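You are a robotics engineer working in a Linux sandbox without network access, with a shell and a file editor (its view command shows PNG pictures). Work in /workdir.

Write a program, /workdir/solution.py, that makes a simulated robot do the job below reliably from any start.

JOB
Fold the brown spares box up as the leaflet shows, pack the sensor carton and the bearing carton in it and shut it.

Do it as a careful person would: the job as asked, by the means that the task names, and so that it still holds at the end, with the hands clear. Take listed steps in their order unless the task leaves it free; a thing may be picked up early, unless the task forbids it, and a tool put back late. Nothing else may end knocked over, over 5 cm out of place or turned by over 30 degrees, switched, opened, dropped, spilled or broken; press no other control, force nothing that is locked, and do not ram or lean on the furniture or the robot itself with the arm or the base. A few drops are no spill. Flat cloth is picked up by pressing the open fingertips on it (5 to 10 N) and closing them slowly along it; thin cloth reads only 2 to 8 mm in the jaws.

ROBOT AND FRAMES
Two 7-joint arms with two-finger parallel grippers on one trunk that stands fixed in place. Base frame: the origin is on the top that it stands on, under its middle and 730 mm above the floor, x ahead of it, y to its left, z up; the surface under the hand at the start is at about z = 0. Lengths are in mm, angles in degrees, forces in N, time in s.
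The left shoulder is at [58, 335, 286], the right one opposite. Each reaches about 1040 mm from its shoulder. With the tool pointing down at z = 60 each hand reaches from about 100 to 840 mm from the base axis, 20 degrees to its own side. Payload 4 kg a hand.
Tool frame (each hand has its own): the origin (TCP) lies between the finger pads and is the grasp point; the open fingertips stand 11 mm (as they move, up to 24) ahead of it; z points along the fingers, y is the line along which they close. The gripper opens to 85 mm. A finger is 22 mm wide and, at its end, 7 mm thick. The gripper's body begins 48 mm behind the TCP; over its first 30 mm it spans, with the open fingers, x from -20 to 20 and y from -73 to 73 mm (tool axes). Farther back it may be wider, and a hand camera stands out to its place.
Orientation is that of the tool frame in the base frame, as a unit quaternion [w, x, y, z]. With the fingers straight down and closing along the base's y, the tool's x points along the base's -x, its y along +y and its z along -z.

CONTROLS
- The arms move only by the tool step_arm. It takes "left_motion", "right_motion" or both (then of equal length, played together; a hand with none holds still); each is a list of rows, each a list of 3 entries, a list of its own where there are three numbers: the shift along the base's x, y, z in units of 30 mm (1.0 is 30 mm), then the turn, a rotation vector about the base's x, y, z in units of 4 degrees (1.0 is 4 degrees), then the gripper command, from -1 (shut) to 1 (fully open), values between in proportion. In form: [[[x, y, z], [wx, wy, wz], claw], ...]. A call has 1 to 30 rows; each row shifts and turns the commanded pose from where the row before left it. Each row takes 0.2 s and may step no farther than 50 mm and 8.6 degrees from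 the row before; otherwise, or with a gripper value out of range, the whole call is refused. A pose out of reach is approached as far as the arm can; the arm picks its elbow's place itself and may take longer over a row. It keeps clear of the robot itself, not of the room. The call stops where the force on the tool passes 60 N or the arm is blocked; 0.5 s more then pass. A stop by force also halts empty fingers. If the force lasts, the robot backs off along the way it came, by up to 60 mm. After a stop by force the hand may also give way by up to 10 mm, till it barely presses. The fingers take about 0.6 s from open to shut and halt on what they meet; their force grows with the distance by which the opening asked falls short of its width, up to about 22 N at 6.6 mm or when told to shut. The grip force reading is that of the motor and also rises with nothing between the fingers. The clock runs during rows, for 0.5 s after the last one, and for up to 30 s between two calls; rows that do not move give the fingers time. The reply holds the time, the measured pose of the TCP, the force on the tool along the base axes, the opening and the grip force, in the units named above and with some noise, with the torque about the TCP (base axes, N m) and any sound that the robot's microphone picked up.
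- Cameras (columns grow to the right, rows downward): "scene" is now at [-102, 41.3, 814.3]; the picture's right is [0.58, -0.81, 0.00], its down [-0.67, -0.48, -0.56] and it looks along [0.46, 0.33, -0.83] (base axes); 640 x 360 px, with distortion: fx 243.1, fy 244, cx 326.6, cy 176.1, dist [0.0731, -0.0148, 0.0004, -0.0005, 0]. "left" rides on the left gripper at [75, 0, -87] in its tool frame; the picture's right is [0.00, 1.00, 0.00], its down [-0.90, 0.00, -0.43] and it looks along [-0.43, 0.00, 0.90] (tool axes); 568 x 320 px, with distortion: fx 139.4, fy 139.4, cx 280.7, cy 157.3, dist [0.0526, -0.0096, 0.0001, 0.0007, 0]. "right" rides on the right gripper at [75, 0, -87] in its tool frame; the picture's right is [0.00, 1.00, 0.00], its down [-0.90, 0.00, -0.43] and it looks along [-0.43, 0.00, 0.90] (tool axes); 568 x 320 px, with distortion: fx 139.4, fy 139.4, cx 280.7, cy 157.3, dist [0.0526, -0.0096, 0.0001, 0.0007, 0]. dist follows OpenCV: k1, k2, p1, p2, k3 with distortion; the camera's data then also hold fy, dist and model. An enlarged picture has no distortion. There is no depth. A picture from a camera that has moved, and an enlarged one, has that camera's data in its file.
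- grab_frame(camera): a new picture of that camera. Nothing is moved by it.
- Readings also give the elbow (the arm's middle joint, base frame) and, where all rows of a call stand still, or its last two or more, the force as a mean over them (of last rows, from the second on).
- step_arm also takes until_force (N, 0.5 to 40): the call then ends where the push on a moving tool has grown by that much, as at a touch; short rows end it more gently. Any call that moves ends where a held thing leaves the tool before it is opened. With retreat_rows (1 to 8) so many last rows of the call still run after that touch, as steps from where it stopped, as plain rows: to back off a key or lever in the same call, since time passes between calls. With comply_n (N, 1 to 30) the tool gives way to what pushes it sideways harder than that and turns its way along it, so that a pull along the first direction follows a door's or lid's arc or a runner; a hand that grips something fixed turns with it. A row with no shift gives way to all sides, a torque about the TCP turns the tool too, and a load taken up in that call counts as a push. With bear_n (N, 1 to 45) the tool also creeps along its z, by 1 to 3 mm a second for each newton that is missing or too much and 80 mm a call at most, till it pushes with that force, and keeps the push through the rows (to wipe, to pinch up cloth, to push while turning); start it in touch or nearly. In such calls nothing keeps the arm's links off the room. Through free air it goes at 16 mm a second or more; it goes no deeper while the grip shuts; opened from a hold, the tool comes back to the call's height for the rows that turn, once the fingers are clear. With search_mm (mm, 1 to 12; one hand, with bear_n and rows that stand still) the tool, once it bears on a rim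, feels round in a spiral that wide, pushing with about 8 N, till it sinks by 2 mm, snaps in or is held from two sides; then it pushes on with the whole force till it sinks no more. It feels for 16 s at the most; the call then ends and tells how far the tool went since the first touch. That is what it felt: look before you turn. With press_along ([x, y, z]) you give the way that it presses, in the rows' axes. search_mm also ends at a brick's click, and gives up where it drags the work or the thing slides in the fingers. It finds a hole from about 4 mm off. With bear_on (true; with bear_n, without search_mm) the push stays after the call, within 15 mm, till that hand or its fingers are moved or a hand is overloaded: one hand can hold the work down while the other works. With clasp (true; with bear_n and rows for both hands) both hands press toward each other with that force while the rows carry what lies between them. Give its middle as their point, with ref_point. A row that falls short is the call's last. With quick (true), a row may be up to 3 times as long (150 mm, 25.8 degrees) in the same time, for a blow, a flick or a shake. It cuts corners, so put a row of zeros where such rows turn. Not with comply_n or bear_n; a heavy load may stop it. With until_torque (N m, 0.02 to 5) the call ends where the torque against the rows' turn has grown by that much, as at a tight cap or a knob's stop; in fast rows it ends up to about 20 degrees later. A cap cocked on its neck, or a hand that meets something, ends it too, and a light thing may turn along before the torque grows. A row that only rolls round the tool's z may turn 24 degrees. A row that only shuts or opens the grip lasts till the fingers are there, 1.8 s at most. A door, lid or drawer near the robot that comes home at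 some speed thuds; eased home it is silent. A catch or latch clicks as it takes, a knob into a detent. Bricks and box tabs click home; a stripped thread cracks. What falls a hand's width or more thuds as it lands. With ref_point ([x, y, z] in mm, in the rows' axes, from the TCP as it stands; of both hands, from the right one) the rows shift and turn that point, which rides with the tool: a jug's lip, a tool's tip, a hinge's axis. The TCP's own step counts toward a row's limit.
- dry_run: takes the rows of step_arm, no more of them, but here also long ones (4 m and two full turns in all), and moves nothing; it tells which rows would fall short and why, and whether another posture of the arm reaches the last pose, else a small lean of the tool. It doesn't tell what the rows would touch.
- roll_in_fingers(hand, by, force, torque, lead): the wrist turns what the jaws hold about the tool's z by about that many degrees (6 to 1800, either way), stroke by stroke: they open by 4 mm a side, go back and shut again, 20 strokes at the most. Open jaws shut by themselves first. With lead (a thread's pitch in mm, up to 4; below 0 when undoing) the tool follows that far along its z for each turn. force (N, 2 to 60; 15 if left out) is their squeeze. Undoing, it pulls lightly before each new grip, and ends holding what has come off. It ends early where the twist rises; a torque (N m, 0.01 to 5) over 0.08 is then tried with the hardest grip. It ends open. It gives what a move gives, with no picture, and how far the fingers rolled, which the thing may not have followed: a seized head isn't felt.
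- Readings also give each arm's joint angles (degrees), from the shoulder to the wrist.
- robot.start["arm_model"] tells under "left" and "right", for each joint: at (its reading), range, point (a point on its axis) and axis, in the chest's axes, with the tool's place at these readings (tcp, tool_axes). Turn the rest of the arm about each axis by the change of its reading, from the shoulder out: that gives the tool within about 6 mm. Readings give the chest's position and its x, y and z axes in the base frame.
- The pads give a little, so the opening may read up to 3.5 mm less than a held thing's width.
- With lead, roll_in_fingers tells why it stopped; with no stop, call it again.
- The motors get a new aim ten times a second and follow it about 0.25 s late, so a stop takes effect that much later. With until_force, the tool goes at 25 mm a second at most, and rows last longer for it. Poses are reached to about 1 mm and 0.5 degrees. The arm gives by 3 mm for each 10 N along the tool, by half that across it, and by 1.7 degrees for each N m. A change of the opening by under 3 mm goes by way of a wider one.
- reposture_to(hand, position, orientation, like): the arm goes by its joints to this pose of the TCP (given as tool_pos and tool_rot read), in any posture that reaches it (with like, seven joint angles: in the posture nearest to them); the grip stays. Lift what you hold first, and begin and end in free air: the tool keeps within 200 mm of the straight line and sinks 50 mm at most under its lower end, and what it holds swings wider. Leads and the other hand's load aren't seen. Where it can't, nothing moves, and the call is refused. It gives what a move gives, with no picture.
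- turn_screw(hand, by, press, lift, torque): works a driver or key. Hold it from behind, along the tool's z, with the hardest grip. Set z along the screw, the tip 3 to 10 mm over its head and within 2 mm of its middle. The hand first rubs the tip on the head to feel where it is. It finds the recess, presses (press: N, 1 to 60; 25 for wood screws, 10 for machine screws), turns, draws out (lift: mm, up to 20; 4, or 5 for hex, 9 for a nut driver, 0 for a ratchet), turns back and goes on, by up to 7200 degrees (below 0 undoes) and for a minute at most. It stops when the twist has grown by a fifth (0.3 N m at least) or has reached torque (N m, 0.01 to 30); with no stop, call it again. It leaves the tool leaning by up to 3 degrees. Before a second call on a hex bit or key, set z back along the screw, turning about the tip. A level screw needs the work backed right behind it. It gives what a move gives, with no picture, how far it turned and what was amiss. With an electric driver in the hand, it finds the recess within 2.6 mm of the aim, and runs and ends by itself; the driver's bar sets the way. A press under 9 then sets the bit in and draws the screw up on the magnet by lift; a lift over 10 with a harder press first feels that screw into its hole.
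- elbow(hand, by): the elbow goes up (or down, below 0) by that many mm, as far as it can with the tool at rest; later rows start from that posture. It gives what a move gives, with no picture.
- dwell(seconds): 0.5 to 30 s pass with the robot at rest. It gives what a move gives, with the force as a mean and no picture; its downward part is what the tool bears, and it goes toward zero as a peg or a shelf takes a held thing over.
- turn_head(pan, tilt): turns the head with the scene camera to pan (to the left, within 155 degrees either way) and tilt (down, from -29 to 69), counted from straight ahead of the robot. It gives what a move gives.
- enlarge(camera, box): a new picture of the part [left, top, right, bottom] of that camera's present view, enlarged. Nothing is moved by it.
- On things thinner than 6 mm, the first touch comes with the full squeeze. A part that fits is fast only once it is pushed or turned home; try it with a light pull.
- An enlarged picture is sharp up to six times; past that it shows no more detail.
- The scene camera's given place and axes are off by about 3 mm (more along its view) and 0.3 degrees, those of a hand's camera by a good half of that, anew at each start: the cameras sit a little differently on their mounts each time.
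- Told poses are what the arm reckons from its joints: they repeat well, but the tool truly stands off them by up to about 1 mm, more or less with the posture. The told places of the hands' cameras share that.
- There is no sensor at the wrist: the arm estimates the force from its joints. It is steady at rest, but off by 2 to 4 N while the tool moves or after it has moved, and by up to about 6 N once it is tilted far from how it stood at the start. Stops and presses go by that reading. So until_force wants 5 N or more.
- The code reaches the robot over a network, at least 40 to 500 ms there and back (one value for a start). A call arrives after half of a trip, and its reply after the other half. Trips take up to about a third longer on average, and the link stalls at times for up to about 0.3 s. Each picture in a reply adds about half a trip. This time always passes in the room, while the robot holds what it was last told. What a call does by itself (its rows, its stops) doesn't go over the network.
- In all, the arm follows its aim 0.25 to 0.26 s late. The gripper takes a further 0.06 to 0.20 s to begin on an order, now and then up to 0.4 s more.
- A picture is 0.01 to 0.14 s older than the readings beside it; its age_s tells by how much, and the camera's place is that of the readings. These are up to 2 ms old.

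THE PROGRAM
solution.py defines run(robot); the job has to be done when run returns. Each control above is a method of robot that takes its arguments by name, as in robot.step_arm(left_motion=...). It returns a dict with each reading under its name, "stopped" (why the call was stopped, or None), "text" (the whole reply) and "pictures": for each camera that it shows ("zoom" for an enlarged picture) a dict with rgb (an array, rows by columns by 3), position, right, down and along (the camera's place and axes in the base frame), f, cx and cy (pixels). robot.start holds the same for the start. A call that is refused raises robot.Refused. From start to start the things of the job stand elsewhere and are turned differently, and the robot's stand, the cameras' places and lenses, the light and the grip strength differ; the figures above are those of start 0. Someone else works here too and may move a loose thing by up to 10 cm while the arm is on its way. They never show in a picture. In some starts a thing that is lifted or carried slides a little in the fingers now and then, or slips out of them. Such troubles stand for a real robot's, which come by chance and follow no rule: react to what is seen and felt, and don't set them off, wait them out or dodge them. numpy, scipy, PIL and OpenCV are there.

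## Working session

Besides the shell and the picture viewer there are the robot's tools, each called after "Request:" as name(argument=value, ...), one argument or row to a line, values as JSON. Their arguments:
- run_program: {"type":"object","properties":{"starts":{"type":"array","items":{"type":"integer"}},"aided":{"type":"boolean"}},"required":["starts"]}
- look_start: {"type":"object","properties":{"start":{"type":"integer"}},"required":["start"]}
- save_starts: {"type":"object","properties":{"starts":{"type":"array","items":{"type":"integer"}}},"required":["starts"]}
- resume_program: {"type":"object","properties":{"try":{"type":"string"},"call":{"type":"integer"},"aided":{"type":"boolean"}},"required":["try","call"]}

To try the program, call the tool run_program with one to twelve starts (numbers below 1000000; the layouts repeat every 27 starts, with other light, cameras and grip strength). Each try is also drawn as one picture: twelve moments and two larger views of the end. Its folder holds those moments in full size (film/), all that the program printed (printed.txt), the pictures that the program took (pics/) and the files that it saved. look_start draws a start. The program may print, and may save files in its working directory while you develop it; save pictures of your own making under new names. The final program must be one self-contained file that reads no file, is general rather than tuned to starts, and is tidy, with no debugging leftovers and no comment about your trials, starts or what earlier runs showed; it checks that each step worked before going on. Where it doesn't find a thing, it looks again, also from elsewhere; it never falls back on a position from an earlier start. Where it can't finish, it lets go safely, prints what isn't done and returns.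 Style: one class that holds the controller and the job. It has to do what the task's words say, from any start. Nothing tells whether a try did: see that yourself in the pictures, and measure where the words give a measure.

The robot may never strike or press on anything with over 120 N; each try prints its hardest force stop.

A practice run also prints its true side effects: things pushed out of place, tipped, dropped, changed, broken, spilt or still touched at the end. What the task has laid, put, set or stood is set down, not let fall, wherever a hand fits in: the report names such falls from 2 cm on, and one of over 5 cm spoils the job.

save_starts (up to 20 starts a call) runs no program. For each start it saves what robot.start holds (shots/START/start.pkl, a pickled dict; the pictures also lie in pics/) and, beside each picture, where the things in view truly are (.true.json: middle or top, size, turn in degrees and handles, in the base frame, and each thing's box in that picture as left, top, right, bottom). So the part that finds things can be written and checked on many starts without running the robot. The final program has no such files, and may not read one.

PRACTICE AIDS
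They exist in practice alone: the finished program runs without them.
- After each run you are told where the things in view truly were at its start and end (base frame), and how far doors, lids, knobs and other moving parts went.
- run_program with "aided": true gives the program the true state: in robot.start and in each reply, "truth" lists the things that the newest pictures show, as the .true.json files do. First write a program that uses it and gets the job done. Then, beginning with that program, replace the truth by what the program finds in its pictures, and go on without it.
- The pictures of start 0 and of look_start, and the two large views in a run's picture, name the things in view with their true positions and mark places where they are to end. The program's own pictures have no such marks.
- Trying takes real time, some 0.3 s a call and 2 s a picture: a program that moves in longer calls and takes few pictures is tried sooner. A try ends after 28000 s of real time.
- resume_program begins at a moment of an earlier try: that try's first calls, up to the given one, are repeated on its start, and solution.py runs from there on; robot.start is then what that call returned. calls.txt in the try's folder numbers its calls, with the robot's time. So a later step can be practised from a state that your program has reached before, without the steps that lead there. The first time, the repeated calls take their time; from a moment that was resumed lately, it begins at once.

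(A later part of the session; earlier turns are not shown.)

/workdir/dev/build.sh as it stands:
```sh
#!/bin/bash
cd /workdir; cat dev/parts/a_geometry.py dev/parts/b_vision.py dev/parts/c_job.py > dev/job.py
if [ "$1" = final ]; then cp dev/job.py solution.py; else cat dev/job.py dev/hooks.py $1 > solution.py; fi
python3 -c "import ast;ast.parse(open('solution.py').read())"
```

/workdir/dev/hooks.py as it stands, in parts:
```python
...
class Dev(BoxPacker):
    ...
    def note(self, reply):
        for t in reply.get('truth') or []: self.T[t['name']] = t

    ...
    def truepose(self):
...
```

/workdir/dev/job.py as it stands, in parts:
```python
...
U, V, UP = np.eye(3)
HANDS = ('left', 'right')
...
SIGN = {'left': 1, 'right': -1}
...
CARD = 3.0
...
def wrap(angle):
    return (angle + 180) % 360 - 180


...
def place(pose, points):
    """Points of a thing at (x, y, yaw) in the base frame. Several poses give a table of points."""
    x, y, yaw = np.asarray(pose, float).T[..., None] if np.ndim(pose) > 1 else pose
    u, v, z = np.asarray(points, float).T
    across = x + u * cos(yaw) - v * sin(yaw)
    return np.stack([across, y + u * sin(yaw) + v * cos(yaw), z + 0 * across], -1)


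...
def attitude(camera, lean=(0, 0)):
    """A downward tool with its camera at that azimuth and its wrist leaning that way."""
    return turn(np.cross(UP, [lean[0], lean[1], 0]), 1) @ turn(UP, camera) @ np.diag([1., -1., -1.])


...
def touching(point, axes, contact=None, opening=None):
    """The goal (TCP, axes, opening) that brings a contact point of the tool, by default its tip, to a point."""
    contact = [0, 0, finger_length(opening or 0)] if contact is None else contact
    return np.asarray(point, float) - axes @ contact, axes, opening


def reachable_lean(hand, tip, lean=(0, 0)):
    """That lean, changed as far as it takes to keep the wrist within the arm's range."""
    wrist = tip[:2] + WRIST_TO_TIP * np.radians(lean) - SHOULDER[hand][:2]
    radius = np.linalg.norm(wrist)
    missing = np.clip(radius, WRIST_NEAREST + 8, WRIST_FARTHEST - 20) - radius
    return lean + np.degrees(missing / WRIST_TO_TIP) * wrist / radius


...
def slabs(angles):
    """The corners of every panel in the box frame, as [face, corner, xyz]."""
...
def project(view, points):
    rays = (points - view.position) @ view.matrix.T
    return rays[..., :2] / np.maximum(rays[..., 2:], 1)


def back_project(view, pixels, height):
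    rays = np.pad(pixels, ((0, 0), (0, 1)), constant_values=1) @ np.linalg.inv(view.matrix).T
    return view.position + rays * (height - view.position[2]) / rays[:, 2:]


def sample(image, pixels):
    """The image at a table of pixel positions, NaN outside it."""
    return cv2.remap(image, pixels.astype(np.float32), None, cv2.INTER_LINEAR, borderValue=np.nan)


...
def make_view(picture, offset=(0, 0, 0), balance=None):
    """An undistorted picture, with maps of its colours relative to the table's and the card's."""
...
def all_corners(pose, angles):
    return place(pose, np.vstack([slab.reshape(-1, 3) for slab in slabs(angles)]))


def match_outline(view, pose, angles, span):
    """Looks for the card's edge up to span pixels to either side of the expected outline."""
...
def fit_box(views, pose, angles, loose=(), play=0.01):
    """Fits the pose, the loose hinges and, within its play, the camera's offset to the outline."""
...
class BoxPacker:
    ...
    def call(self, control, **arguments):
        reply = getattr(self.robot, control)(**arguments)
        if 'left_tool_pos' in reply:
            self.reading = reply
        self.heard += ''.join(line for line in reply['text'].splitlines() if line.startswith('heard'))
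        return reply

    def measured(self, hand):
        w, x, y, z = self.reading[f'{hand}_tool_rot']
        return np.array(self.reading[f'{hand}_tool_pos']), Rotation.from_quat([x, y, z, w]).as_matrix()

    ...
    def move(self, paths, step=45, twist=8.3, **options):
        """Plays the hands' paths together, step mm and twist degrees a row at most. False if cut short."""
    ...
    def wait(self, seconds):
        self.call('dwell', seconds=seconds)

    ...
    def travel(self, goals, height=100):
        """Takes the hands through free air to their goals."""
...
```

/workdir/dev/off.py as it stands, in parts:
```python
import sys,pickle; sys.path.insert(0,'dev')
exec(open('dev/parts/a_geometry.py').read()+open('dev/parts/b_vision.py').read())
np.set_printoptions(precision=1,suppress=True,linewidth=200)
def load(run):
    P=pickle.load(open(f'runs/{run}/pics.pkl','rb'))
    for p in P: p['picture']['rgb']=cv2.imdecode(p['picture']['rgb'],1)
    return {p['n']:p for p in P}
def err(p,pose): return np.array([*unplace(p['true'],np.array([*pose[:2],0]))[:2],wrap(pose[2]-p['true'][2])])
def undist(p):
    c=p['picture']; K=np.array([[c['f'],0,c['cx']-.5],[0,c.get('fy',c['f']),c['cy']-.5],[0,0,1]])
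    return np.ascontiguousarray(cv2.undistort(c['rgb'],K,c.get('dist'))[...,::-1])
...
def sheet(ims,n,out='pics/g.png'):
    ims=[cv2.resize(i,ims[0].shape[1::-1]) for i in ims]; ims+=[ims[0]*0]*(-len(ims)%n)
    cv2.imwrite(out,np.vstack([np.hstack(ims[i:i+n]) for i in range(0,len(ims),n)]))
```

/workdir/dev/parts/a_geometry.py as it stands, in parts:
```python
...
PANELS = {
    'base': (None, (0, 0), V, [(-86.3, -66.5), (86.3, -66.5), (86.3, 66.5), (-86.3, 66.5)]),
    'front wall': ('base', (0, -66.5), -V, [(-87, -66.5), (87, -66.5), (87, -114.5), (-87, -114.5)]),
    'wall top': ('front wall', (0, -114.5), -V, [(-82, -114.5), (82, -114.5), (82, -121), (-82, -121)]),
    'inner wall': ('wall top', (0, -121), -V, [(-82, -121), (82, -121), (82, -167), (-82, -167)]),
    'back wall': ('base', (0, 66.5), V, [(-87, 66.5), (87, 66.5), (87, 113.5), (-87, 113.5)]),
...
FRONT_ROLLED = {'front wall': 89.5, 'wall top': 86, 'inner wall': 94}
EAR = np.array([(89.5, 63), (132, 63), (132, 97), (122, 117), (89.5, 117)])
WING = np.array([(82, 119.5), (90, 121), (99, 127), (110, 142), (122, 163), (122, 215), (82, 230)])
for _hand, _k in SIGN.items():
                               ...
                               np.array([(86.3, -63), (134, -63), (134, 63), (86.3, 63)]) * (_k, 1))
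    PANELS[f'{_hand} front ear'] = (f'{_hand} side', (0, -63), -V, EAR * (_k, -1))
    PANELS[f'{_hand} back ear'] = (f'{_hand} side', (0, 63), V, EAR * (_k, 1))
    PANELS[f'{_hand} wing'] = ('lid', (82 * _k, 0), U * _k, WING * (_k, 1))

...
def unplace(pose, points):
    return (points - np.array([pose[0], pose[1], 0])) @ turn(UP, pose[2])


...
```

View /workdir/pics/m0.png

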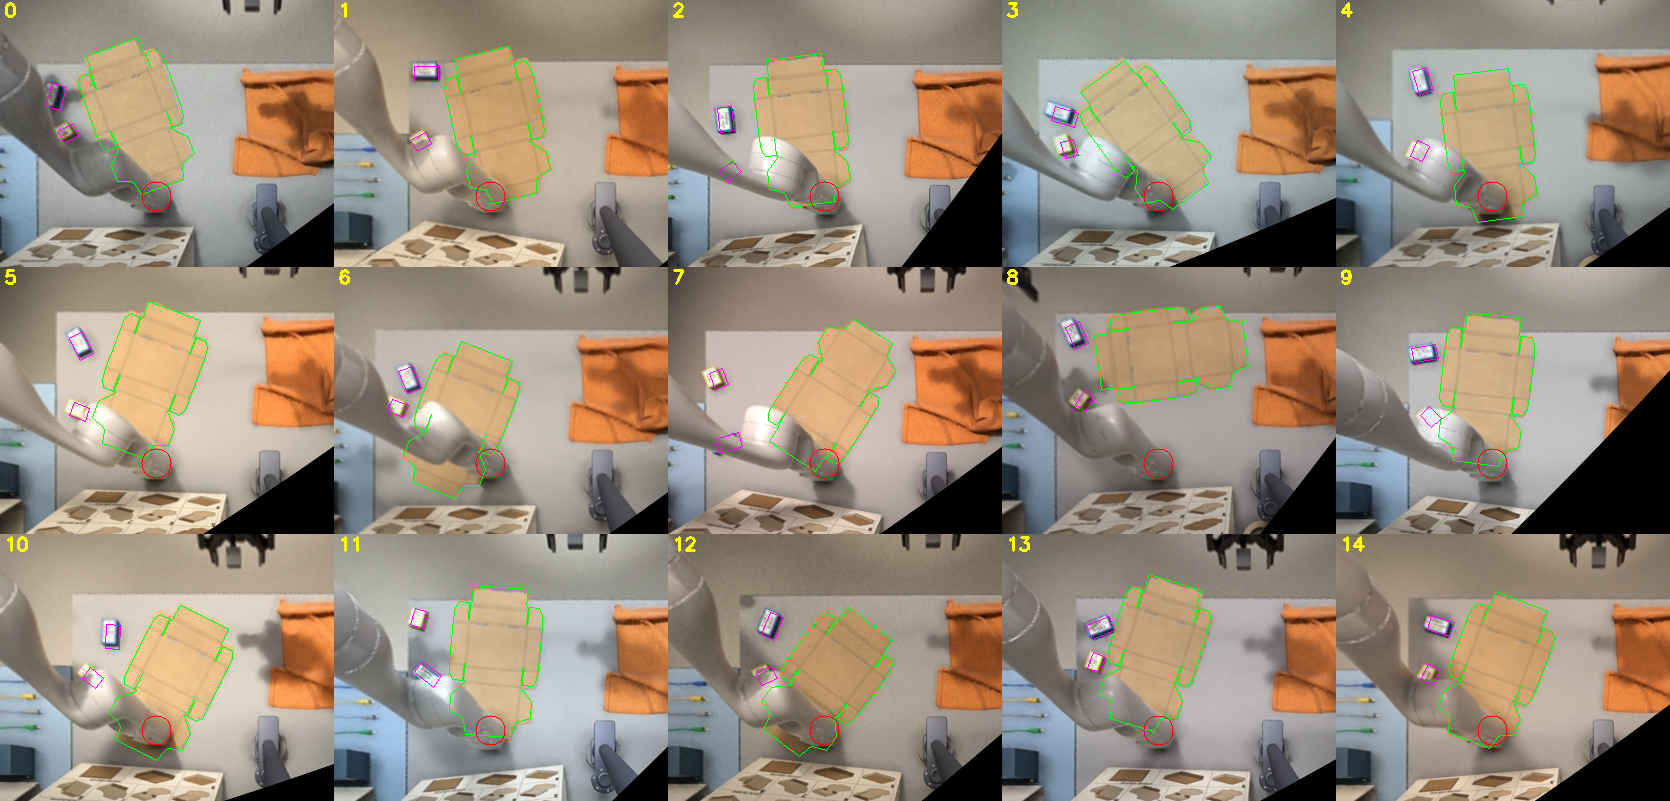

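View /workdir/pics/m1.png

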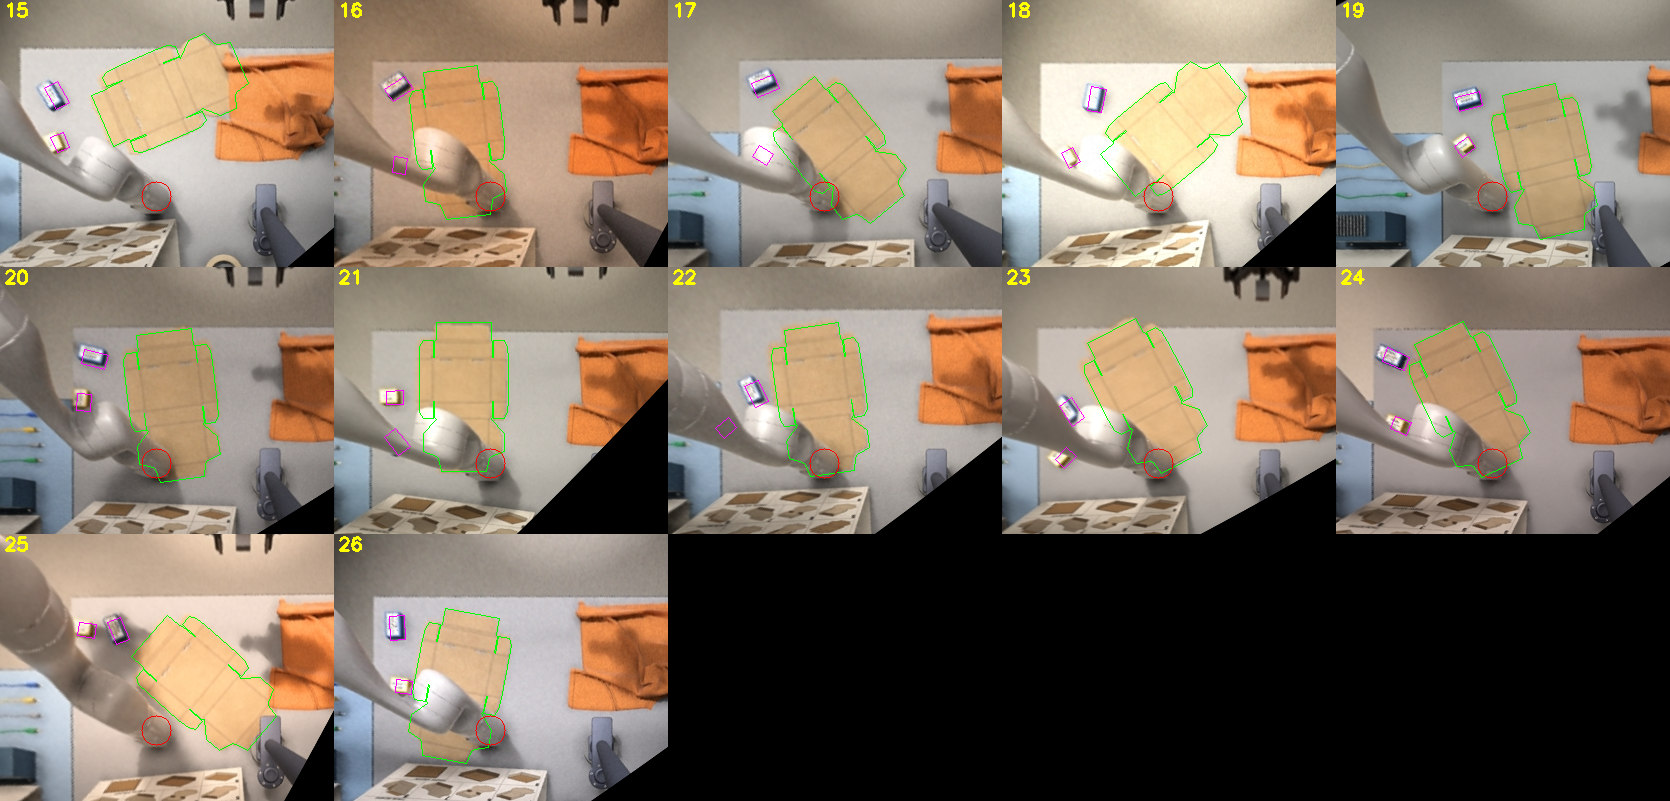

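```bash
cd /workdir && head -5 runs/035_start7/calls.txt; tail -3 runs/035_start7/calls.txt; wc -l runs/034_start7/calls.txt runs/035_start7/calls.txt; cat runs/034_start7/log.txt | cut -c1-230 | head -60
```

```text
1 3.8 s step_arm
2 4.2 s grab_frame
3 4.7 s grab_frame
4 9.9 s step_arm
5 10.3 s grab_frame
167 242.4 s step_arm
168 243.6 s step_arm
169 243.8 s grab_frame
  92 runs/034_start7/calls.txt
 169 runs/035_start7/calls.txt
 261 total
   3    4s    fit right err [ 2.4 -1.4  0.1] share 0.72  |  @[ 224.2  333.8 -122.7] t0
   3    4s    table edge 318.0
   3    4s    RESCUE edge 458
   3    4s best_place . . . -> [350 250  90] l:F[-0.3 -1.   0.2] w0.0 r:F[ 1.4 -3.5 -0.6] w0.0 |  @[ 224.2  333.8 -122.7] t0
   6   10s    fit right FAILED  |  @[ 224.2  333.8 -122.7] t0
   6   10s    RESCUE {}
  10   18s drag . -> None l:F[ 0.2 -0.6 -1. ] w0.0 r:F[ 1.1 -3.2 -1.5] w0.0 |  @[ 280.8  371.2 -143.8] t0
  13   20s    fit right FAILED  |  @[ 280.8  371.2 -143.8] t0
  13   20s    fit right err [ 2.4 -0.5  0.2] share 0.77  |  @[ 280.8  371.2 -143.8] t0
  13   20s    table edge 458
  13   20s best_place . . . -> [350 250  90] l:F[0.4 0.4 0.2] w0.0 r:F[ 1.1 -1.7 -0.4] w0.0 |  @[ 280.8  371.2 -143.8] t0
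  16   25s    fit right FAILED  |  @[ 280.8  371.2 -143.8] t0
  16   25s    RESCUE {}
  20   33s drag . -> None l:F[-0.6  0.  -1.4] w0.0 r:F[ 0.2 -1.6 -1.4] w0.0 |  @[ 311.2  375.  -161.1] t0
  23   35s    fit right FAILED  |  @[ 311.2  375.  -161.1] t0
  23   35s    fit right err [ 2.2  0.7 -0. ] share 0.79  |  @[ 311.2  375.  -161.1] t0
  23   35s    table edge 458
  23   35s best_place . . . -> [350 250  90] l:F[ 0.2  0.1 -0.7] w0.0 r:F[2.7 0.1 0.6] w0.0 |  @[ 311.2  375.  -161.1] t0
  26   40s    fit right err [1.9 0.4 0. ] share 0.63  |  @[ 311.2  375.  -161.1] t0
  30   48s drag . -> None l:F[ 0.8 -1.4 -1.1] w0.0 r:F[ 2.9 -2.3 -1.8] w0.0 |  @[333.4 367.6 177. ] t0
  33   50s    fit right FAILED  |  @[333.4 367.6 177. ] t0
  33   50s    fit right err [ 1.6  1.  -0.1] share 0.82  |  @[333.4 367.6 177. ] t0
  33   50s    table edge 458
  33   50s best_place . . . -> [350 250  90] l:F[-0.3  0.  -1.3] w0.0 r:F[-1.  -1.2 -0.9] w0.0 |  @[333.4 367.6 177. ] t0
  36   55s    fit right err [1.  0.9 0.1] share 0.57  |  @[333.4 367.6 177. ] t0
  40   64s drag . -> None l:F[-1.1  0.6 -1.2] w0.0 r:F[ 1.5 -0.7 -0.6] w0.0 |  @[359.6 343.  153.9] t0
  43   66s    fit right FAILED  |  @[359.6 343.  153.9] t0
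  43   66s    fit right err [ 0.4  1.7 -0.4] share 0.77  |  @[359.6 343.  153.9] t0
  43   66s    table edge 458
  43   66s best_place . . . -> [350 250  90] l:F[-0.1  1.3  0.8] w0.0 r:F[ 0.7 -0.8  0.7] w0.0 |  @[359.6 343.  153.9] t0
  46   71s    fit right err [ 0.3  0.9 -0.1] share 0.60  |  @[359.6 343.  153.9] t0
  50   81s drag . -> None l:F[ 0.5  0.8 -0.8] w0.0 r:F[ 1.1 -1.5 -1. ] w0.0 |  @[373.6 307.  124.9] t0
  53   83s    fit right FAILED  |  @[373.6 307.  124.9] t0
  53   83s    fit right err [-0.1  1.8  0.1] share 0.76  |  @[373.6 307.  124.9] t0
  53   83s    table edge 458
  53   83s best_place . . . -> [350 250  90] l:F[0.4 0.  0.2] w0.0 r:F[ 0.5 -1.6 -0.7] w0.0 |  @[373.6 307.  124.9] t0
  56   88s    fit right err [-0.4  0.7  0.1] share 0.55  |  @[373.6 307.  124.9] t0
  60   96s drag . -> None l:F[-0.9 -0.5 -1.6] w0.0 r:F[ 0.8 -0.3 -0.5] w0.0 |  @[375.8 256.8 108.7] t0
  63   99s    fit right FAILED  |  @[375.8 256.8 108.7] t0
  63   99s    fit right err [-0.6  1.7  0.2] share 0.69  |  @[375.8 256.8 108.7] t0
  63   99s    table edge 458
  63   99s best_place . . . -> [350 250  90] l:F[0.2 0.3 0.7] w0.0 r:F[ 1.6 -0.9 -0.3] w0.0 |  @[375.8 256.8 108.7] t0
  66  105s    fit right FAILED  |  @[375.8 256.8 108.7] t0
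  66  105s    RESCUE {}
  70  116s drag . -> None l:F[ 0.3  0.5 -0.6] w0.0 r:F[ 0.8 -2.5  0.3] w0.0 |  @[361.2 256.8  97.7] t0
  73  119s    fit right err [-1.1  1.4  0.1] share 0.74  |  @[361.2 256.8  97.7] t0
  73  119s    table edge 458
  73  119s best_place . . . -> [350 250  90] l:F[-0.7 -0.1 -0.3] w0.0 r:F[ 0.5 -1.9  0.6] w0.0 |  @[361.2 256.8  97.7] t0
  76  123s    fit right FAILED  |  @[361.2 256.8  97.7] t0
  76  123s    RESCUE {}
  80  130s drag . -> None l:F[ 1.  -0.2  0.4] w0.0 r:F[ 0.6 -1.6 -2.2] w0.0 |  @[358.  252.4  94.7] t0
  83  133s    fit right err [-1.1  1.3  0. ] share 0.76  |  @[358.  252.4  94.7] t0
  83  133s    table edge 458
  83  133s best_place . . . -> [350 250  90] l:F[-1.3  0.  -0.2] w0.0 r:F[ 1.2 -1.7  0.4] w0.0 |  @[358.  252.4  94.7] t0
  86  137s    fit right FAILED  |  @[358.  252.4  94.7] t0
  86  137s    RESCUE {}
  90  144s drag . -> None l:F[-0.3 -1.8  0.3] w0.0 r:F[ 1.6 -1.1 -0.2] w0.0 |  @[357.6 252.   94.3] t0
  92  148s offsets {'left': array([0., 0., 0.]), 'right': array([0., 0., 0.]), 'scene': array([0., 0., 0.])}
```

```bash
cd /workdir && cat > dev/x_drag.py <<'EOF'


def RESUME(s):
    s.box = s.truepose(); s.opening = {h: 0 for h in HANDS}
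    def trial(tag, pts, d, dyaw, lean=12, press=3, step=8, cam=90, parts=1):
        s.note(s.call('grab_frame', camera='right')); s.box = s.truepose(); p0 = s.box.copy(); n = parts * (int(max(np.hypot(*d), abs(dyaw) * 2) / step / parts - .01) + 1)
        poses = np.linspace(p0, p0 + [*d, dyaw], n + 1); paths = {}
        P = sorted(pts, key=lambda p: -place(poses[n // 2], [*p, 0])[1])
        for h, p in zip(HANDS, P):
            paths[h] = []
            for q in place(poses, [[*p, 0]])[:, 0]:
                ax = attitude(cam, reachable_lean(h, q, [0, lean * SIGN[h]]))
                corner = 11 * abs(ax[2, 0]) + 6 * abs(ax[2, 1])
                paths[h].append(touching(q + UP * (CARD + corner - press), ax, opening=0))
        s.travel({h: (p[0][0] + 12 * UP, p[0][1], 0) for h, p in paths.items()}, 40); s.wait(0.5)
        f0 = {h: np.array(s.reading[h + '_force']) for h in HANDS}
        def F():
            e = s.truepose() - p0; e[2] = wrap(e[2])
            return f'{e} ' + ' '.join(f"F{np.array(s.reading[h + '_force']) - f0[h]} d{s.measured(h)[0] - s.aim[h][0]} r{Rotation.from_matrix(s.measured(h)[1] @ s.aim[h][1].T).as_rotvec(degrees=True)}" for h in HANDS)
        s.move({h: p[:1] for h, p in paths.items()}, step=4); print(tag, 'cmd', d, dyaw, '\n  ', F())
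        k = n // parts
        for i in range(parts):
            s.move({h: p[1 + i * k:1 + (i + 1) * k] for h, p in paths.items()}); print('  ', F())
        s.move({h: [(s.aim[h][0] + 30 * UP, None, None)] for h in HANDS})
        s.note(s.call('grab_frame', camera='right')); e = s.truepose() - p0; e[2] = wrap(e[2]); print('   got', e)
    S = [(112, 0), (-112, 0)]
    trial('shift parts', S, (0, 40), 0, parts=4, step=5)
    trial('shift slow', S, (0, -40), 0, step=1.5)
    trial('turn parts', S, (0, 0), 20, parts=4, step=5)
    trial('turn slow', S, (0, 0), -20, step=1.5)
    trial('x shift', S, (-30, 0), 0, step=4)
    trial('x shift hard', S, (30, 0), 0, step=4, press=8)
EOF
dev/build.sh dev/x_drag.py
```

```text
(no output)
```

Request:
resume_program(
  try="034_start7",
  call=92,
  aided=true,
)

```text
start 7: the program ran to its end; ended at 213 s after 48 calls; force stops 0; side effects: none; picture: runs/036_start7/film.png
truly, at the start (base frame, mm): brown spares box middle [224.0, 334.0, 2.0], turned -123.0 degrees; sensor carton middle [122.0, 617.0, 10.0], turned 106.0 degrees; brown spares box inside top [226.0, 333.0, 3.0], turned -123.0 degrees; bearing carton middle [314.0, 647.0, 10.0], turned -158.0 degrees; green plug middle [64.0, 791.0, 6.0], turned -90.0 degrees; grey plug middle [109.0, 782.0, 6.0], turned 90.0 degrees; yellow plug middle [154.0, 795.0, 6.0], turned -90.0 degrees; blue plug middle [199.0, 785.0, 6.0], turned -90.0 degrees; brown spares box right lid wing middle [320.0, 154.0, 2.0], turned to 0.0 degrees (shut 90.0, open 0.0); orange t-shirt middle [265.0, -102.0, 13.0], its own corners (two of the hem, then the upper outer ends) [[434.0, 64.0, 16.0], [442.0, -277.0, 8.0], [223.0, -230.0, 1.0], [125.0, 86.0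, 5.0]], the middle of its top edge [162.0, -194.0, 2.0], 55% lying open; brown spares box lid flap middle [440.0, 195.0, 2.0], turned to 0.0 degrees (shut 90.0, open 0.0); brown spares box lid middle [372.0, 239.0, 2.0], turned to -0.0 degrees (shut 90.0, open 0.0); brown spares box right back ear middle [240.0, 193.0, 2.0], turned to 0.0 degrees (shut 90.0, open 0.0); wiring chart middle [-195.0, 985.0, 133.0], turned 90.0 degrees; brown spares box back wall middle [300.0, 285.0, 2.0], turned to -0.0 degrees (shut 90.0, open 0.0); brown spares box left lid wing middle [428.0, 321.0, 2.0], turned to 0.0 degrees (shut 90.0, open 0.0)
truly, at the end (base frame, mm): brown spares box middle [364.0, 252.0, 2.0], turned 94.0 degrees; sensor carton middle [122.0, 617.0, 10.0], turned 106.0 degrees; brown spares box inside top [362.0, 252.0, 3.0], turned 94.0 degrees; brown spares box left side middle [371.0, 142.0, 2.0], turned to -0.0 degrees (shut 90.0, open 0.0); brown spares box right side middle [357.0, 362.0, 2.0], turned to -0.0 degrees (shut 90.0, open 0.0); brown spares box left front ear middle [463.0, 148.0, 2.0], turned to 0.3 degrees (shut 90.0, open 0.0); brown spares box right front ear middle [449.0, 368.0, 2.0], turned to 0.5 degrees (shut 90.0, open 0.0); brown spares box right back ear middle [268.0, 356.0, 2.0], turned to 0.6 degrees (shut 90.0, open 0.0); brown spares box left back ear middle [282.0, 137.0, 2.0], turned to 0.2 degrees (shut 90.0, open 0.0); brown spares box front wall middle [454.0, 258.0, 2.0], turned to 0.0 degrees (shut 90.0, open 0.0); brown spares box back wall middle [274.0, 246.0, 2.0], turned to 0.0 degrees (shut 90.0, open 0.0); brown spares box wall top middle [481.0, 260.0, 2.0], turned to 0.5 degrees (shut 90.0, open 0.0);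 brown spares box right lid wing middle [180.0, 340.0, 2.0], turned to 0.5 degrees (shut 90.0, open 0.0); brown spares box left lid wing middle [193.0, 141.0, 2.0], turned to 0.3 degrees (shut 90.0, open 0.0); brown spares box inner wall middle [508.0, 261.0, 2.0], turned to -0.0 degrees (shut 90.0, open 0.0); brown spares box lid middle [189.0, 241.0, 2.0], turned to -0.0 degrees (shut 90.0, open 0.0)
truly, parts that move: brown spares box right lid wing turns from 90 (shut) to 0 (open) degrees: 0 at the start, 0 to 0.5 on the way, 0.5 at the end; brown spares box lid flap turns from 90 (shut) to 0 (open) degrees: 0 at the start, 0 to 0 on the way, 0 at the end; brown spares box lid turns from 90 (shut) to 0 (open) degrees: -0 at the start, -0 to -0 on the way, -0 at the end; brown spares box right back ear turns from 90 (shut) to 0 (open) degrees: 0 at the start, 0 to 0.6 on the way, 0.6 at the end; brown spares box back wall turns from 90 (shut) to 0 (open) degrees: -0 at the start, -0 to -0 on the way, 0 at the end; brown spares box left lid wing turns from 90 (shut) to 0 (open) degrees: 0 at the start, 0 to 0.4 on the way, 0.3 at the end; brown spares box right side turns from 90 (shut) to 0 (open) degrees: -0 at the start, -0.1 to -0 on the way, -0 at the end; brown spares box left side turns from 90 (shut) to 0 (open) degrees: -0 at the start, -0.1 to -0 on the way, -0 at the end
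[ 0.3 -0.1  2.6] r[0.1 0.1 0.2] F[-2.9 -0.1  6.1] d[ 0.  -0.1  3.7] r[ 0.  -0.2  0.1]
   [0.2 7.8 0.4] F[ 0.8 -2.7  6. ] d[-0.2 -1.3  2.6] r[-0.1 -0.1  0.2] F[-2.7 -1.   7.8] d[ 0.7 -0.3  3.6] r[ 0.  -0.3 -0.1]
   [ 0.4 17.   0.3] F[-0.1 -2.5  5.1] d[ 0.5 -1.3  2.8] r[0.1 0.1 0.2] F[-2.4  0.6  6.7] d[ 1.  -0.1  3.5] r[-0.2 -0.3  0. ]
   [ 0.2 24.8  0.4] F[-1.2 -1.4  9. ] d[ 0.2 -1.7  2.6] r[-0.1  0.1  0.2] F[-3.6 -1.7  8.9] d[ 0.9 -0.8  3.6] r[-0.2 -0.3  0. ]
   [ 0.4 33.8  0.5] F[-0.1 -1.8  6.7] d[ 0.2 -1.   2.5] r[-0.1 -0.   0.3] F[-4.  -0.5  7.6] d[1.  0.1 3.5] r[-0.2 -0.3  0. ]
   got [ 0.2 34.2  0.4]
shift slow cmd (0, -40) 0 
   [0. 0. 0.] F[-1.3 -0.1  7. ] d[ 0.5 -0.4  2.5] r[ 0.1 -0.   0.3] F[ 0.2 -0.3  5. ] d[0.2 0.5 3.8] r[ 0.1 -0.2 -0. ]
   [  0.2 -35.4   0. ] F[-1.6  2.7  4.6] d[0.5 0.5 2.5] r[ 0.2 -0.2  0.4] F[0.3 3.6 3.4] d[0.6 2.  3.6] r[ 0.3 -0.3  0.1]
   got [  0.2 -35.8  -0. ]
turn parts cmd (0, 0) 20 
   [0. 0. 0.] F[-1.6  0.3  6.3] d[ 0.3 -0.7  2.7] r[ 0.1 -0.1  0.3] F[-1.4 -1.7  7. ] d[-0.  -0.   3.5] r[ 0.  -0.2  0.1]
   [0.2 0.6 2.2] F[4.3 1.6 6.3] d[ 2.8 -0.2  2.5] r[ 0.3 -0.6  0.3] F[-4.4 -0.7  8.9] d[-1.8  0.6  3.6] r[0.1 0.1 0.2]
   [-0.2  0.6  5.4] F[4.8 2.7 7.2] d[2.6 0.7 2.7] r[ 0.4 -0.5  0.5] F[-5.5 -1.7  8. ] d[-1.6  0.6  3.5] r[ 0.1 -0.1  0.1]
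   [0.2 0.6 8.3] F[1.4 1.7 4.5] d[1.5 0.4 2.8] r[ 0.2 -0.4  0.4] F[-7.1 -2.7  8.8] d[-1.8  0.2  3.4] r[ 0.  -0.   0.1]
   [ 0.2  0.6 11.1] F[3.1 3.3 7.4] d[1.9 1.2 2.7] r[ 0.5 -0.4  0.5] F[-4.2 -2.   8.5] d[-1.1 -0.4  3.5] r[-0.1 -0.1  0.1]
   got [ 0.   0.4 11.4]
turn slow cmd (0, 0) -20 
   [0. 0. 0.] F[-0.1 -1.2  7.6] d[-0.3 -1.1  2.6] r[ 0.1 -0.   0.3] F[-0.7  0.7  7.8] d[ 0.  -0.7  3.4] r[ 0.  -0.2  0.1]
   [  3.4   1.  -12.5] F[-4.5 -0.9  6.5] d[-2.5 -0.2  2.6] r[0.1 0.1 0.4] F[0.3 0.4 4.7] d[4.1 0.  3.4] r[ 0.1 -0.6 -0.1]
   got [  3.2   1.  -12.8]
x shift cmd (-30, 0) 0 
   [0. 0. 0.] F[-0.4 -1.   7.4] d[-0.5 -1.   2.6] r[-0.  -0.1  0.3] F[-0.8 -2.3  5.5] d[ 1.4 -0.3  3.4] r[ 0.  -0.2  0.1]
   [-23.8   0.6   0.4] F[ 4.7 -1.3  6.5] d[-0.1  0.   2.6] r[ 0.2 -0.4  0.3] F[ 1.5 -0.5  6.1] d[ 3.  -0.3  3.4] r[ 0.1 -0.4  0. ]
   got [-24.6   0.4   0.3]
x shift hard cmd (30, 0) 0 
   [0. 0. 0.] F[-1.4 -1.  20.4] d[-0.9 -0.2  7.1] r[ 0.2 -0.2  0.3] F[-3.6 -3.2 11.7] d[ 0.7 -0.4  8.2] r[ 0.  -0.2  0.1]
   [26.8  0.2  0.1] F[-10.5  -0.8  21.2] d[-4.4 -0.1  7.1] r[0.2 0.3 0.5] F[-8.4 -1.2 11.1] d[-0.5  0.5  8.3] r[ 0.1 -0.1  0.2]
   got [27.8 -0.2  0. ]
END 212.0  @[364.4 252.   93.6] t0
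```

```bash
cd /workdir && cat runs/034_start15/log.txt | cut -c1-200 | head -30; cat > /tmp/a.py <<'EOF'
exec(open('dev/off.py').read())
P=load('034_start15'); ks=sorted(P); print([(k,P[k]['camera']) for k in ks[:14]])
sheet([undist(P[k]) for k in ks[:9]],3)
EOF
python3 /tmp/a.py
```

```text
   3    4s    fit right err [0.7 0.  0.2] share 0.68  |  @[ 352.9  336.4 -157.2] t0
   3    4s    table edge 326.0
   3    4s    RESCUE edge 508
   3    4s best_place . . . -> [371 295  87] l:F[-0.1  0.6 -0.3] w0.0 r:F[0.6 0.4 0.9] w0.0 |  @[ 352.9  336.4 -157.2] t0
   6    9s    fit right FAILED  |  @[ 352.9  336.4 -157.2] t0
   6    9s    RESCUE {}
  10   16s drag . -> None l:F[ 0.3 -0.2 -1.1] w0.0 r:F[ 0.5  0.  -0.8] w0.0 |  @[ 379.6  373.2 -171.8] t0
  13   18s    fit right FAILED  |  @[ 379.6  373.2 -171.8] t0
  13   18s    fit right FAILED  |  @[ 379.6  373.2 -171.8] t0
  16   22s    fit right FAILED  |  @[ 379.6  373.2 -171.8] t0
  16   22s    fit right err [ 0.8 -0.1  0.5] share 0.59  |  @[ 379.6  373.2 -171.8] t0
  16   22s    table edge 508
  16   22s best_place . . . -> [371 300  87] l:F[-0.2  0.4 -1.3] w0.0 r:F[ 1.4 -0.4  0. ] w0.0 |  @[ 379.6  373.2 -171.8] t0
  19   27s    fit right FAILED  |  @[ 379.6  373.2 -171.8] t0
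  19   27s    RESCUE {}
  23   34s drag . -> None l:F[ 0.8 -0.6 -1.3] w0.0 r:F[ 0.2 -0.1  0.7] w0.0 |  @[409. 400. 174.] t0
  26   36s    fit right FAILED  |  @[409. 400. 174.] t0
  26   36s    fit right err [0.6 0.5 0.3] share 0.69  |  @[409. 400. 174.] t0
  26   36s    table edge 508
  26   36s best_place . . . -> [371 335  87] l:F[ 0.2 -0.2 -1.7] w0.0 r:F[-0.5 -0.4  0.4] w0.0 |  @[409. 400. 174.] t0
  29   42s    fit right FAILED  |  @[409. 400. 174.] t0
  29   42s    RESCUE {}
  33   50s drag . -> None l:F[ 0.   0.5 -2.9] w0.0 r:F[ 1.  -0.2  0.9] w0.0 |  @[420.4 423.4 162.1] t0
  36   52s    fit right FAILED  |  @[420.4 423.4 162.1] t0
  36   52s    fit right err [0.6 0.7 0.2] share 0.70  |  @[420.4 423.4 162.1] t0
  36   52s    table edge 508
  36   52s best_place . . . -> [371 370  84] l:F[-0.2 -0.2 -1.8] w0.0 r:F[-0.3 -1.4  0.9] w0.0 |  @[420.4 423.4 162.1] t0
  39   57s    fit right FAILED  |  @[420.2 423.4 162.1] t0
  39   57s    RESCUE {}
  43   65s drag . -> None l:F[ 0.3  0.1 -2.4] w0.0 r:F[ 0.9 -1.5  0.5] w0.0 |  @[427.5 446.9 148.9] t0
[(2, 'left'), (3, 'right'), (5, 'left'), (6, 'right'), (12, 'left'), (13, 'right'), (15, 'left'), (16, 'right'), (18, 'left'), (19, 'right'), (25, 'left'), (26, 'right'), (28, 'left'), (29, 'right')]
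```

View /workdir/pics/g.png

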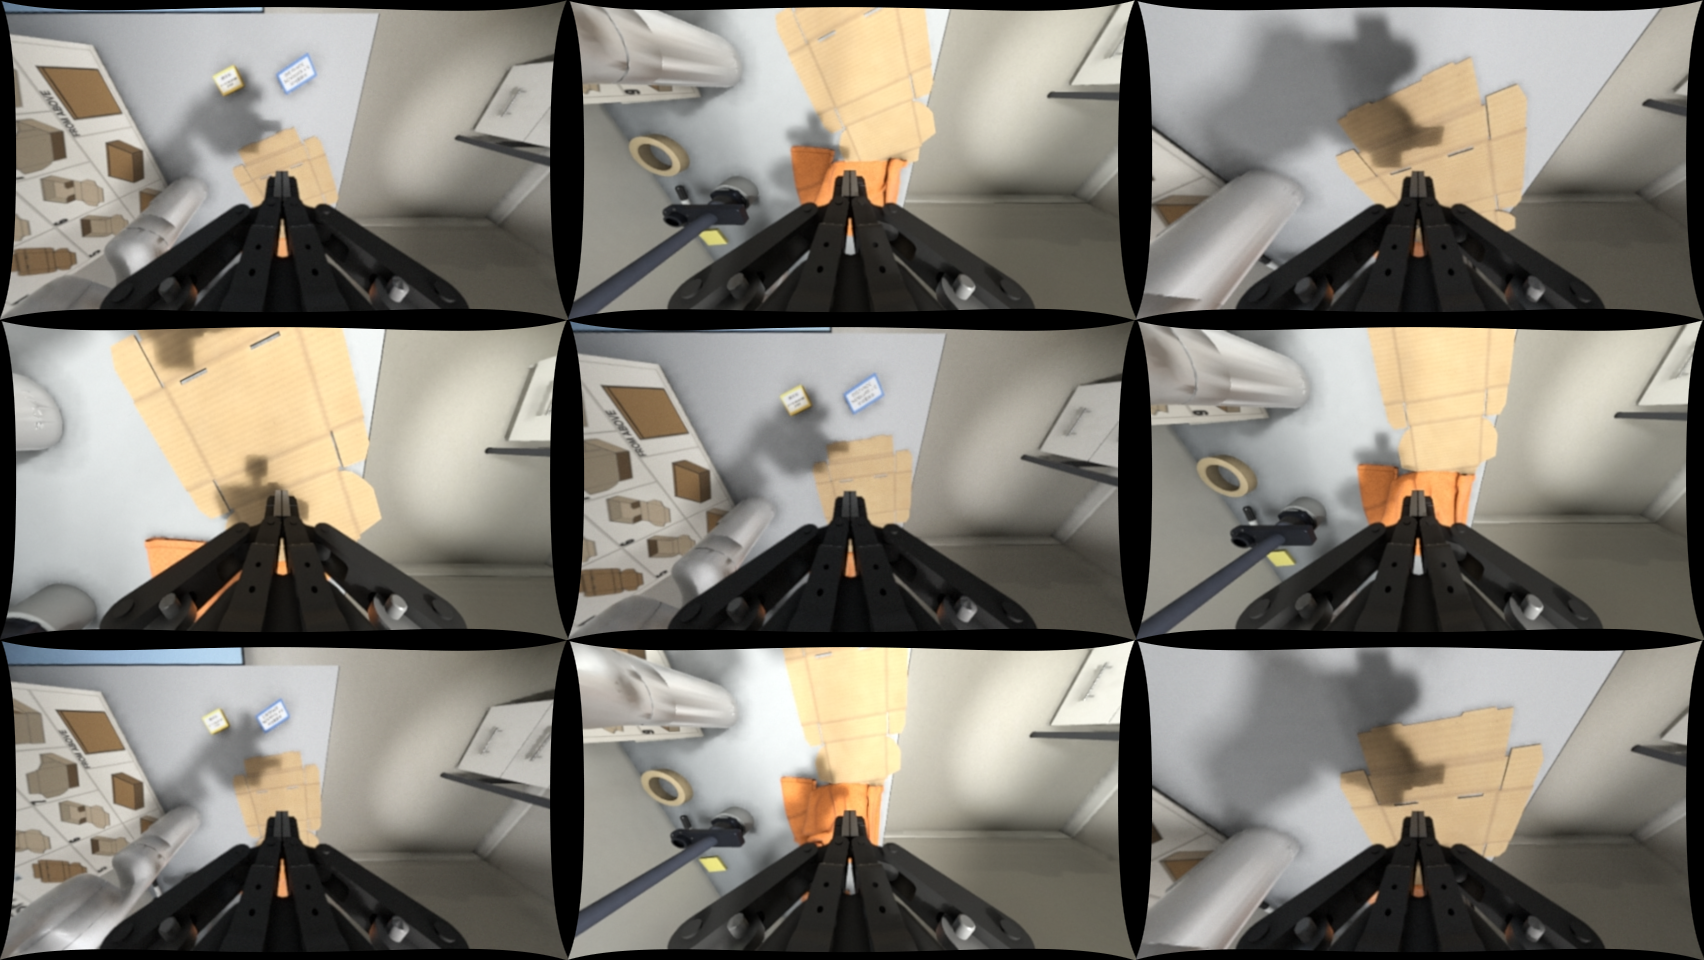

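```bash
cd /workdir && cat > /tmp/a.py <<'EOF'
exec(open('dev/off.py').read())
k=2.4
us=np.arange(-150,150,1/k); vs=np.arange(-185,295,1/k)
G=np.stack([*np.meshgrid(us,vs,indexing='ij'),np.full((len(us),len(vs)),3.)],-1)
acc=[];R=[]
for run in ('034_start11','034_start19','034_start7','034_start15'):
    P=load(run)
    for n,p in P.items():
        if p['control']!='grab_frame' or max(abs(a) for a in p['trueangles'].values())>1.5: continue
        if p['picture']['position'][2]>260: continue
        v=make_view(p['picture'])
        r=fit_box([v],p['true'],{})
        px=project(v,place(r.pose,G.reshape(-1,3))).reshape(*G.shape[:2],2)
        acc.append(sample(v.card,px)); print(run,n,p['camera'],round(p['picture']['position'][2]),err(p,r.pose),round(r.share,2))
A=np.array(acc); np.save('/tmp/A.npy',A)
M=np.nan_to_num(np.nanmedian(np.concatenate([A,A[:,::-1]]),0))
im=cv2.cvtColor((M*200).astype(np.uint8),cv2.COLOR_GRAY2BGR)
for s in slabs({}):
    cv2.polylines(im,[(np.c_[(s[1][:,1]+185)*k,(s[1][:,0]+150)*k]*8).round().astype(np.int32)],True,(0,0,255),1,shift=3)
cv2.imwrite('pics/g.png',im)
EOF
python3 /tmp/a.py 2>/dev/null | awk 'NR%3==0'
```

```text
034_start11 15 left 165 [ 0.7 -1.7  0.6] 0.62
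034_start11 27 left 236 [-0.6  1.4 -0. ] 0.77
034_start11 33 right 236 [ 0.6 -1.1 -0. ] 0.75
034_start11 39 left 236 [ 1.4 -1.7  0.2] 0.69
034_start19 6 right 195 [-0.6 -0.   0.3] 0.75
034_start19 25 right 236 [-0.3 -0.5  0.2] 0.82
034_start19 31 left 237 [ 0.1 -2.2  0.3] 0.8
034_start19 37 right 236 [ 0.1 -0.5  0.2] 0.81
034_start19 60 left 236 [-0.2 -2.1 -0. ] 0.79
034_start7 15 left 165 [ 2.7  1.7 -0. ] 0.56
034_start7 26 right 195 [ 1.1  0.3 -0.1] 0.62
034_start7 45 left 165 [ 0.3  3.8 -0.2] 0.58
034_start7 56 right 195 [0.9 0.1 0.5] 0.77
034_start7 75 left 164 [-2.9  2.7 -0.2] 0.69
034_start7 86 right 195 [ 0.9  0.1 -0.1] 0.66
034_start15 18 left 166 [ 1.5 -1.5  0. ] 0.47
034_start15 29 right 195 [-1.9  0.3 -0.6] 0.65
034_start15 48 left 166 [1.  1.4 0.4] 0.65
034_start15 59 right 200 [-0.8  0.4 -0.2] 0.46
034_start15 78 left 165 [-0.9  1.   0.3] 0.38
034_start15 89 right 193 [14.6  3.6  3. ] 0.01
```

View /workdir/pics/g.png

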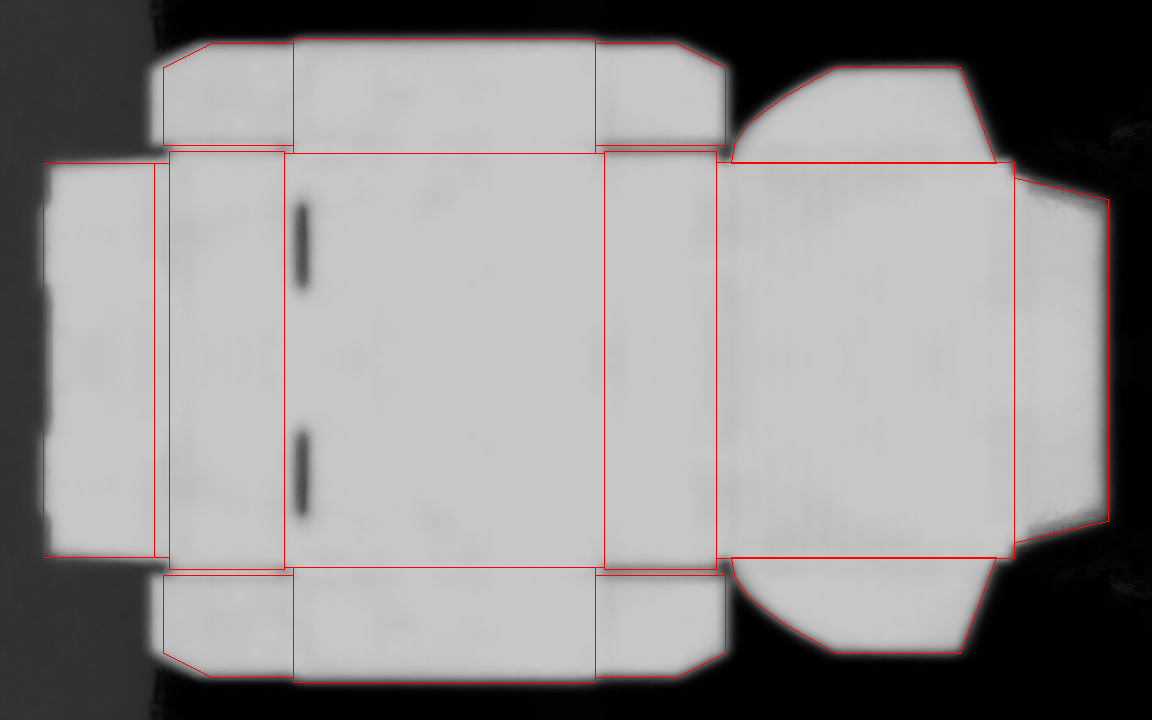

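```bash
cd /workdir && python3 - <<'EOF'
import re
s=open('dev/parts/a_geometry.py').read()
s=s.replace("[(-82, -121), (82, -121), (82, -167), (-82, -167)]","[(-82.5, -121), (82.5, -121), (82.5, -164.5), (-82.5, -164.5)]")
s=s.replace("[(-82, -114.5), (82, -114.5), (82, -121), (-82, -121)]","[(-82.5, -114.5), (82.5, -114.5), (82.5, -121), (-82.5, -121)]")
s=s.replace("EAR = np.array([(89.5, 63), (132, 63), (132, 97), (122, 117), (89.5, 117)])\n",
"FRONT_EAR = np.array([(89.5, -63), (132, -63), (132, -101), (122, -121.5), (89.5, -121.5)])\nBACK_EAR = np.array([(89.5, 63), (132, 63), (132, 98), (122, 117), (89.5, 117)])\nTAB = np.array([(32, -164.5), (65, -164.5), (65, -168), (32, -168)])\n")
s=s.replace("-V, EAR * (_k, -1))","-V, FRONT_EAR * (_k, 1))").replace("V, EAR * (_k, 1))\n    PANELS[f'{_hand} wing']","V, BACK_EAR * (_k, 1))\n    PANELS[f'{_hand} tab'] = ('inner wall', (0, -164.5), -V, TAB * (_k, 1))\n    PANELS[f'{_hand} wing']")
open('dev/parts/a_geometry.py','w').write(s)
EOF
cat > /tmp/a.py <<'EOF'
exec(open('dev/off.py').read())
import glob
from maps import truth
items=[]
for run in ('034_start11','034_start19','034_start7'):
    P=load(run)
    for n,p in P.items():
        if p['control']!='grab_frame' or max(abs(a) for a in p['trueangles'].values())>1.5: continue
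        items.append((run+p['camera'],make_view(p['picture']),p['true']))
groups={}
for g,v,t in items: groups.setdefault(g,[]).append((v,t))
# per group camera offset+rotation with true poses
res={}
flat=all_corners((0,0,0),{})
for g,L in groups.items():
    x=np.zeros(6)
    def mv(v,x):
        R=Rotation.from_rotvec(x[3:]@v.axes,degrees=True).as_matrix()
        return SimpleNamespace(position=v.position+x[:3]@v.axes,matrix=v.matrix@R.T,card=v.card)
    for span in (5,3,3):
        M=[match_outline(mv(v,x),t,{},span) for v,t in L]
        f=lambda x:np.concatenate([((project(mv(v,x),m.weights@all_corners(t,{}))-m.pixels)*m.normals).sum(1) for (v,t),m in zip(L,M)]+[x/[2,2,2,.3,.3,.3]])
        x=least_squares(f,x,loss='cauchy',f_scale=.7).x
    print(g,len(L),np.round(x,2),'med abs px',np.median(abs(f(x))).round(2))
    for v,t in L:
        w=mv(v,x); m=match_outline(w,t,{},3); p=m.weights@flat
        for q,px,nr,sh in zip(p,m.pixels,m.normals,m.shift):
            a=unplace(t,back_project(w,np.array([px,px-nr*sh]),q[2])); d=a[0]-a[1]
            sc=np.linalg.norm(w.position-place(t,q))/139
            res.setdefault((round(abs(q[0])),round(q[1])),[]).append((sh*sc,sh,sc))
ks=sorted(res,key=lambda k:np.arctan2(k[1]-50,k[0]))
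print(' '.join(f"{k[0]},{k[1]}:{np.median([r[0] for r in res[k]]):.1f}({len(res[k])})" for k in ks if len(res[k])>25))
EOF
python3 /tmp/a.py 2>&1 | tail -12
```

```text
034_start11left 10 [ 0.4  0.4 -0.5 -0.1 -0.2  0.1] med abs px 0.27
034_start11right 9 [ 1.4  1.4 -1.1 -0.  -0.2 -0.1] med abs px 0.27
034_start19left 11 [ 0.7 -0.2 -1.1  0.  -0.3  0. ] med abs px 0.26
034_start19right 9 [ 1.1 -0.3  0.8  0.1 -0.5  0.1] med abs px 0.27
034_start7left 18 [ 2.4 -3.  -0.1 -0.1 -0.2 -0.2] med abs px 0.43
034_start7right 18 [ 1.6  0.3 -1.6  0.   0.   0.1] med abs px 0.26
0,-164:1.2(48) 7,-164:1.4(102) 14,-164:1.3(102) 22,-164:1.3(102) 29,-164:1.9(84) 36,-168:0.1(102) 44,-168:0.7(87) 53,-168:0.5(97) 61,-168:-0.0(87) 72,-164:1.2(100) 79,-164:0.8(29) 82,-161:-1.4(71) 82,-154:-0.7(112) 82,-146:-0.1(120) 82,-139:0.5(121) 82,-132:0.8(113) 82,-125:1.1(86) 90,-118:-0.8(31) 94,-122:1.5(67) 102,-122:2.0(92) 110,-122:1.9(92) 118,-122:1.7(80) 124,-118:0.5(95) 127,-111:0.6(103) 130,-104:0.3(100) 132,-97:-0.7(96) 132,-90:-0.7(104) 132,-82:-0.6(108) 132,-74:-0.7(112) 132,-67:-0.6(112) 134,-60:-0.9(110) 134,-52:-0.7(110) 134,-46:-0.7(106) 134,-38:-0.6(112) 134,-32:-0.7(110) 134,-24:-0.7(108) 134,-18:-0.7(108) 134,-10:-0.7(102) 134,-4:-0.7(102) 134,4:-0.7(105) 134,11:-0.6(106) 134,17:-0.5(104) 134,24:-0.6(98) 134,32:-0.6(103) 134,38:-0.5(105) 134,46:-0.5(112) 134,52:-0.6(116) 134,60:-0.8(118) 132,66:-0.0(115) 132,74:-0.4(113) 132,80:-0.1(110) 132,88:-0.4(108) 132,94:-0.6(109) 130,101:-0.5(120) 127,108:-0.0(120) 124,114:0.0(116) 118,117:0.6(114) 110,117:0.8(121) 102,117:0.7(99) 94,124:-1.4(60) 102,131:-0.7(133) 82,117:0.7(74) 107,138:-0.0(137) 112,146:-0.0(137) 116,152:-0.1(137) 120,160:-1.0(132) 122,167:-1.4(104) 122,174:-1.0(100) 122,182:-1.0(95) 122,189:-1.1(94) 122,196:-1.1(93) 122,204:-1.1(88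) 122,211:-1.5(86) 119,216:-0.0(85) 112,219:0.1(93) 105,221:0.5(95) 99,224:0.7(92) 92,226:0.7(93) 85,229:1.1(88) 82,234:0.6(103) 79,238:-0.0(68) 75,241:1.5(100) 73,249:0.7(105) 72,257:-0.0(101) 70,265:-0.8(103) 68,273:-1.6(91) 63,276:-0.7(76) 56,276:-0.6(84) 49,276:-0.6(85) 42,276:-0.6(87) 35,276:-0.6(86) 28,276:-0.7(85) 21,276:-0.6(88) 14,276:-0.6(86) 7,276:-0.7(93) 0,276:-0.6(49)
```

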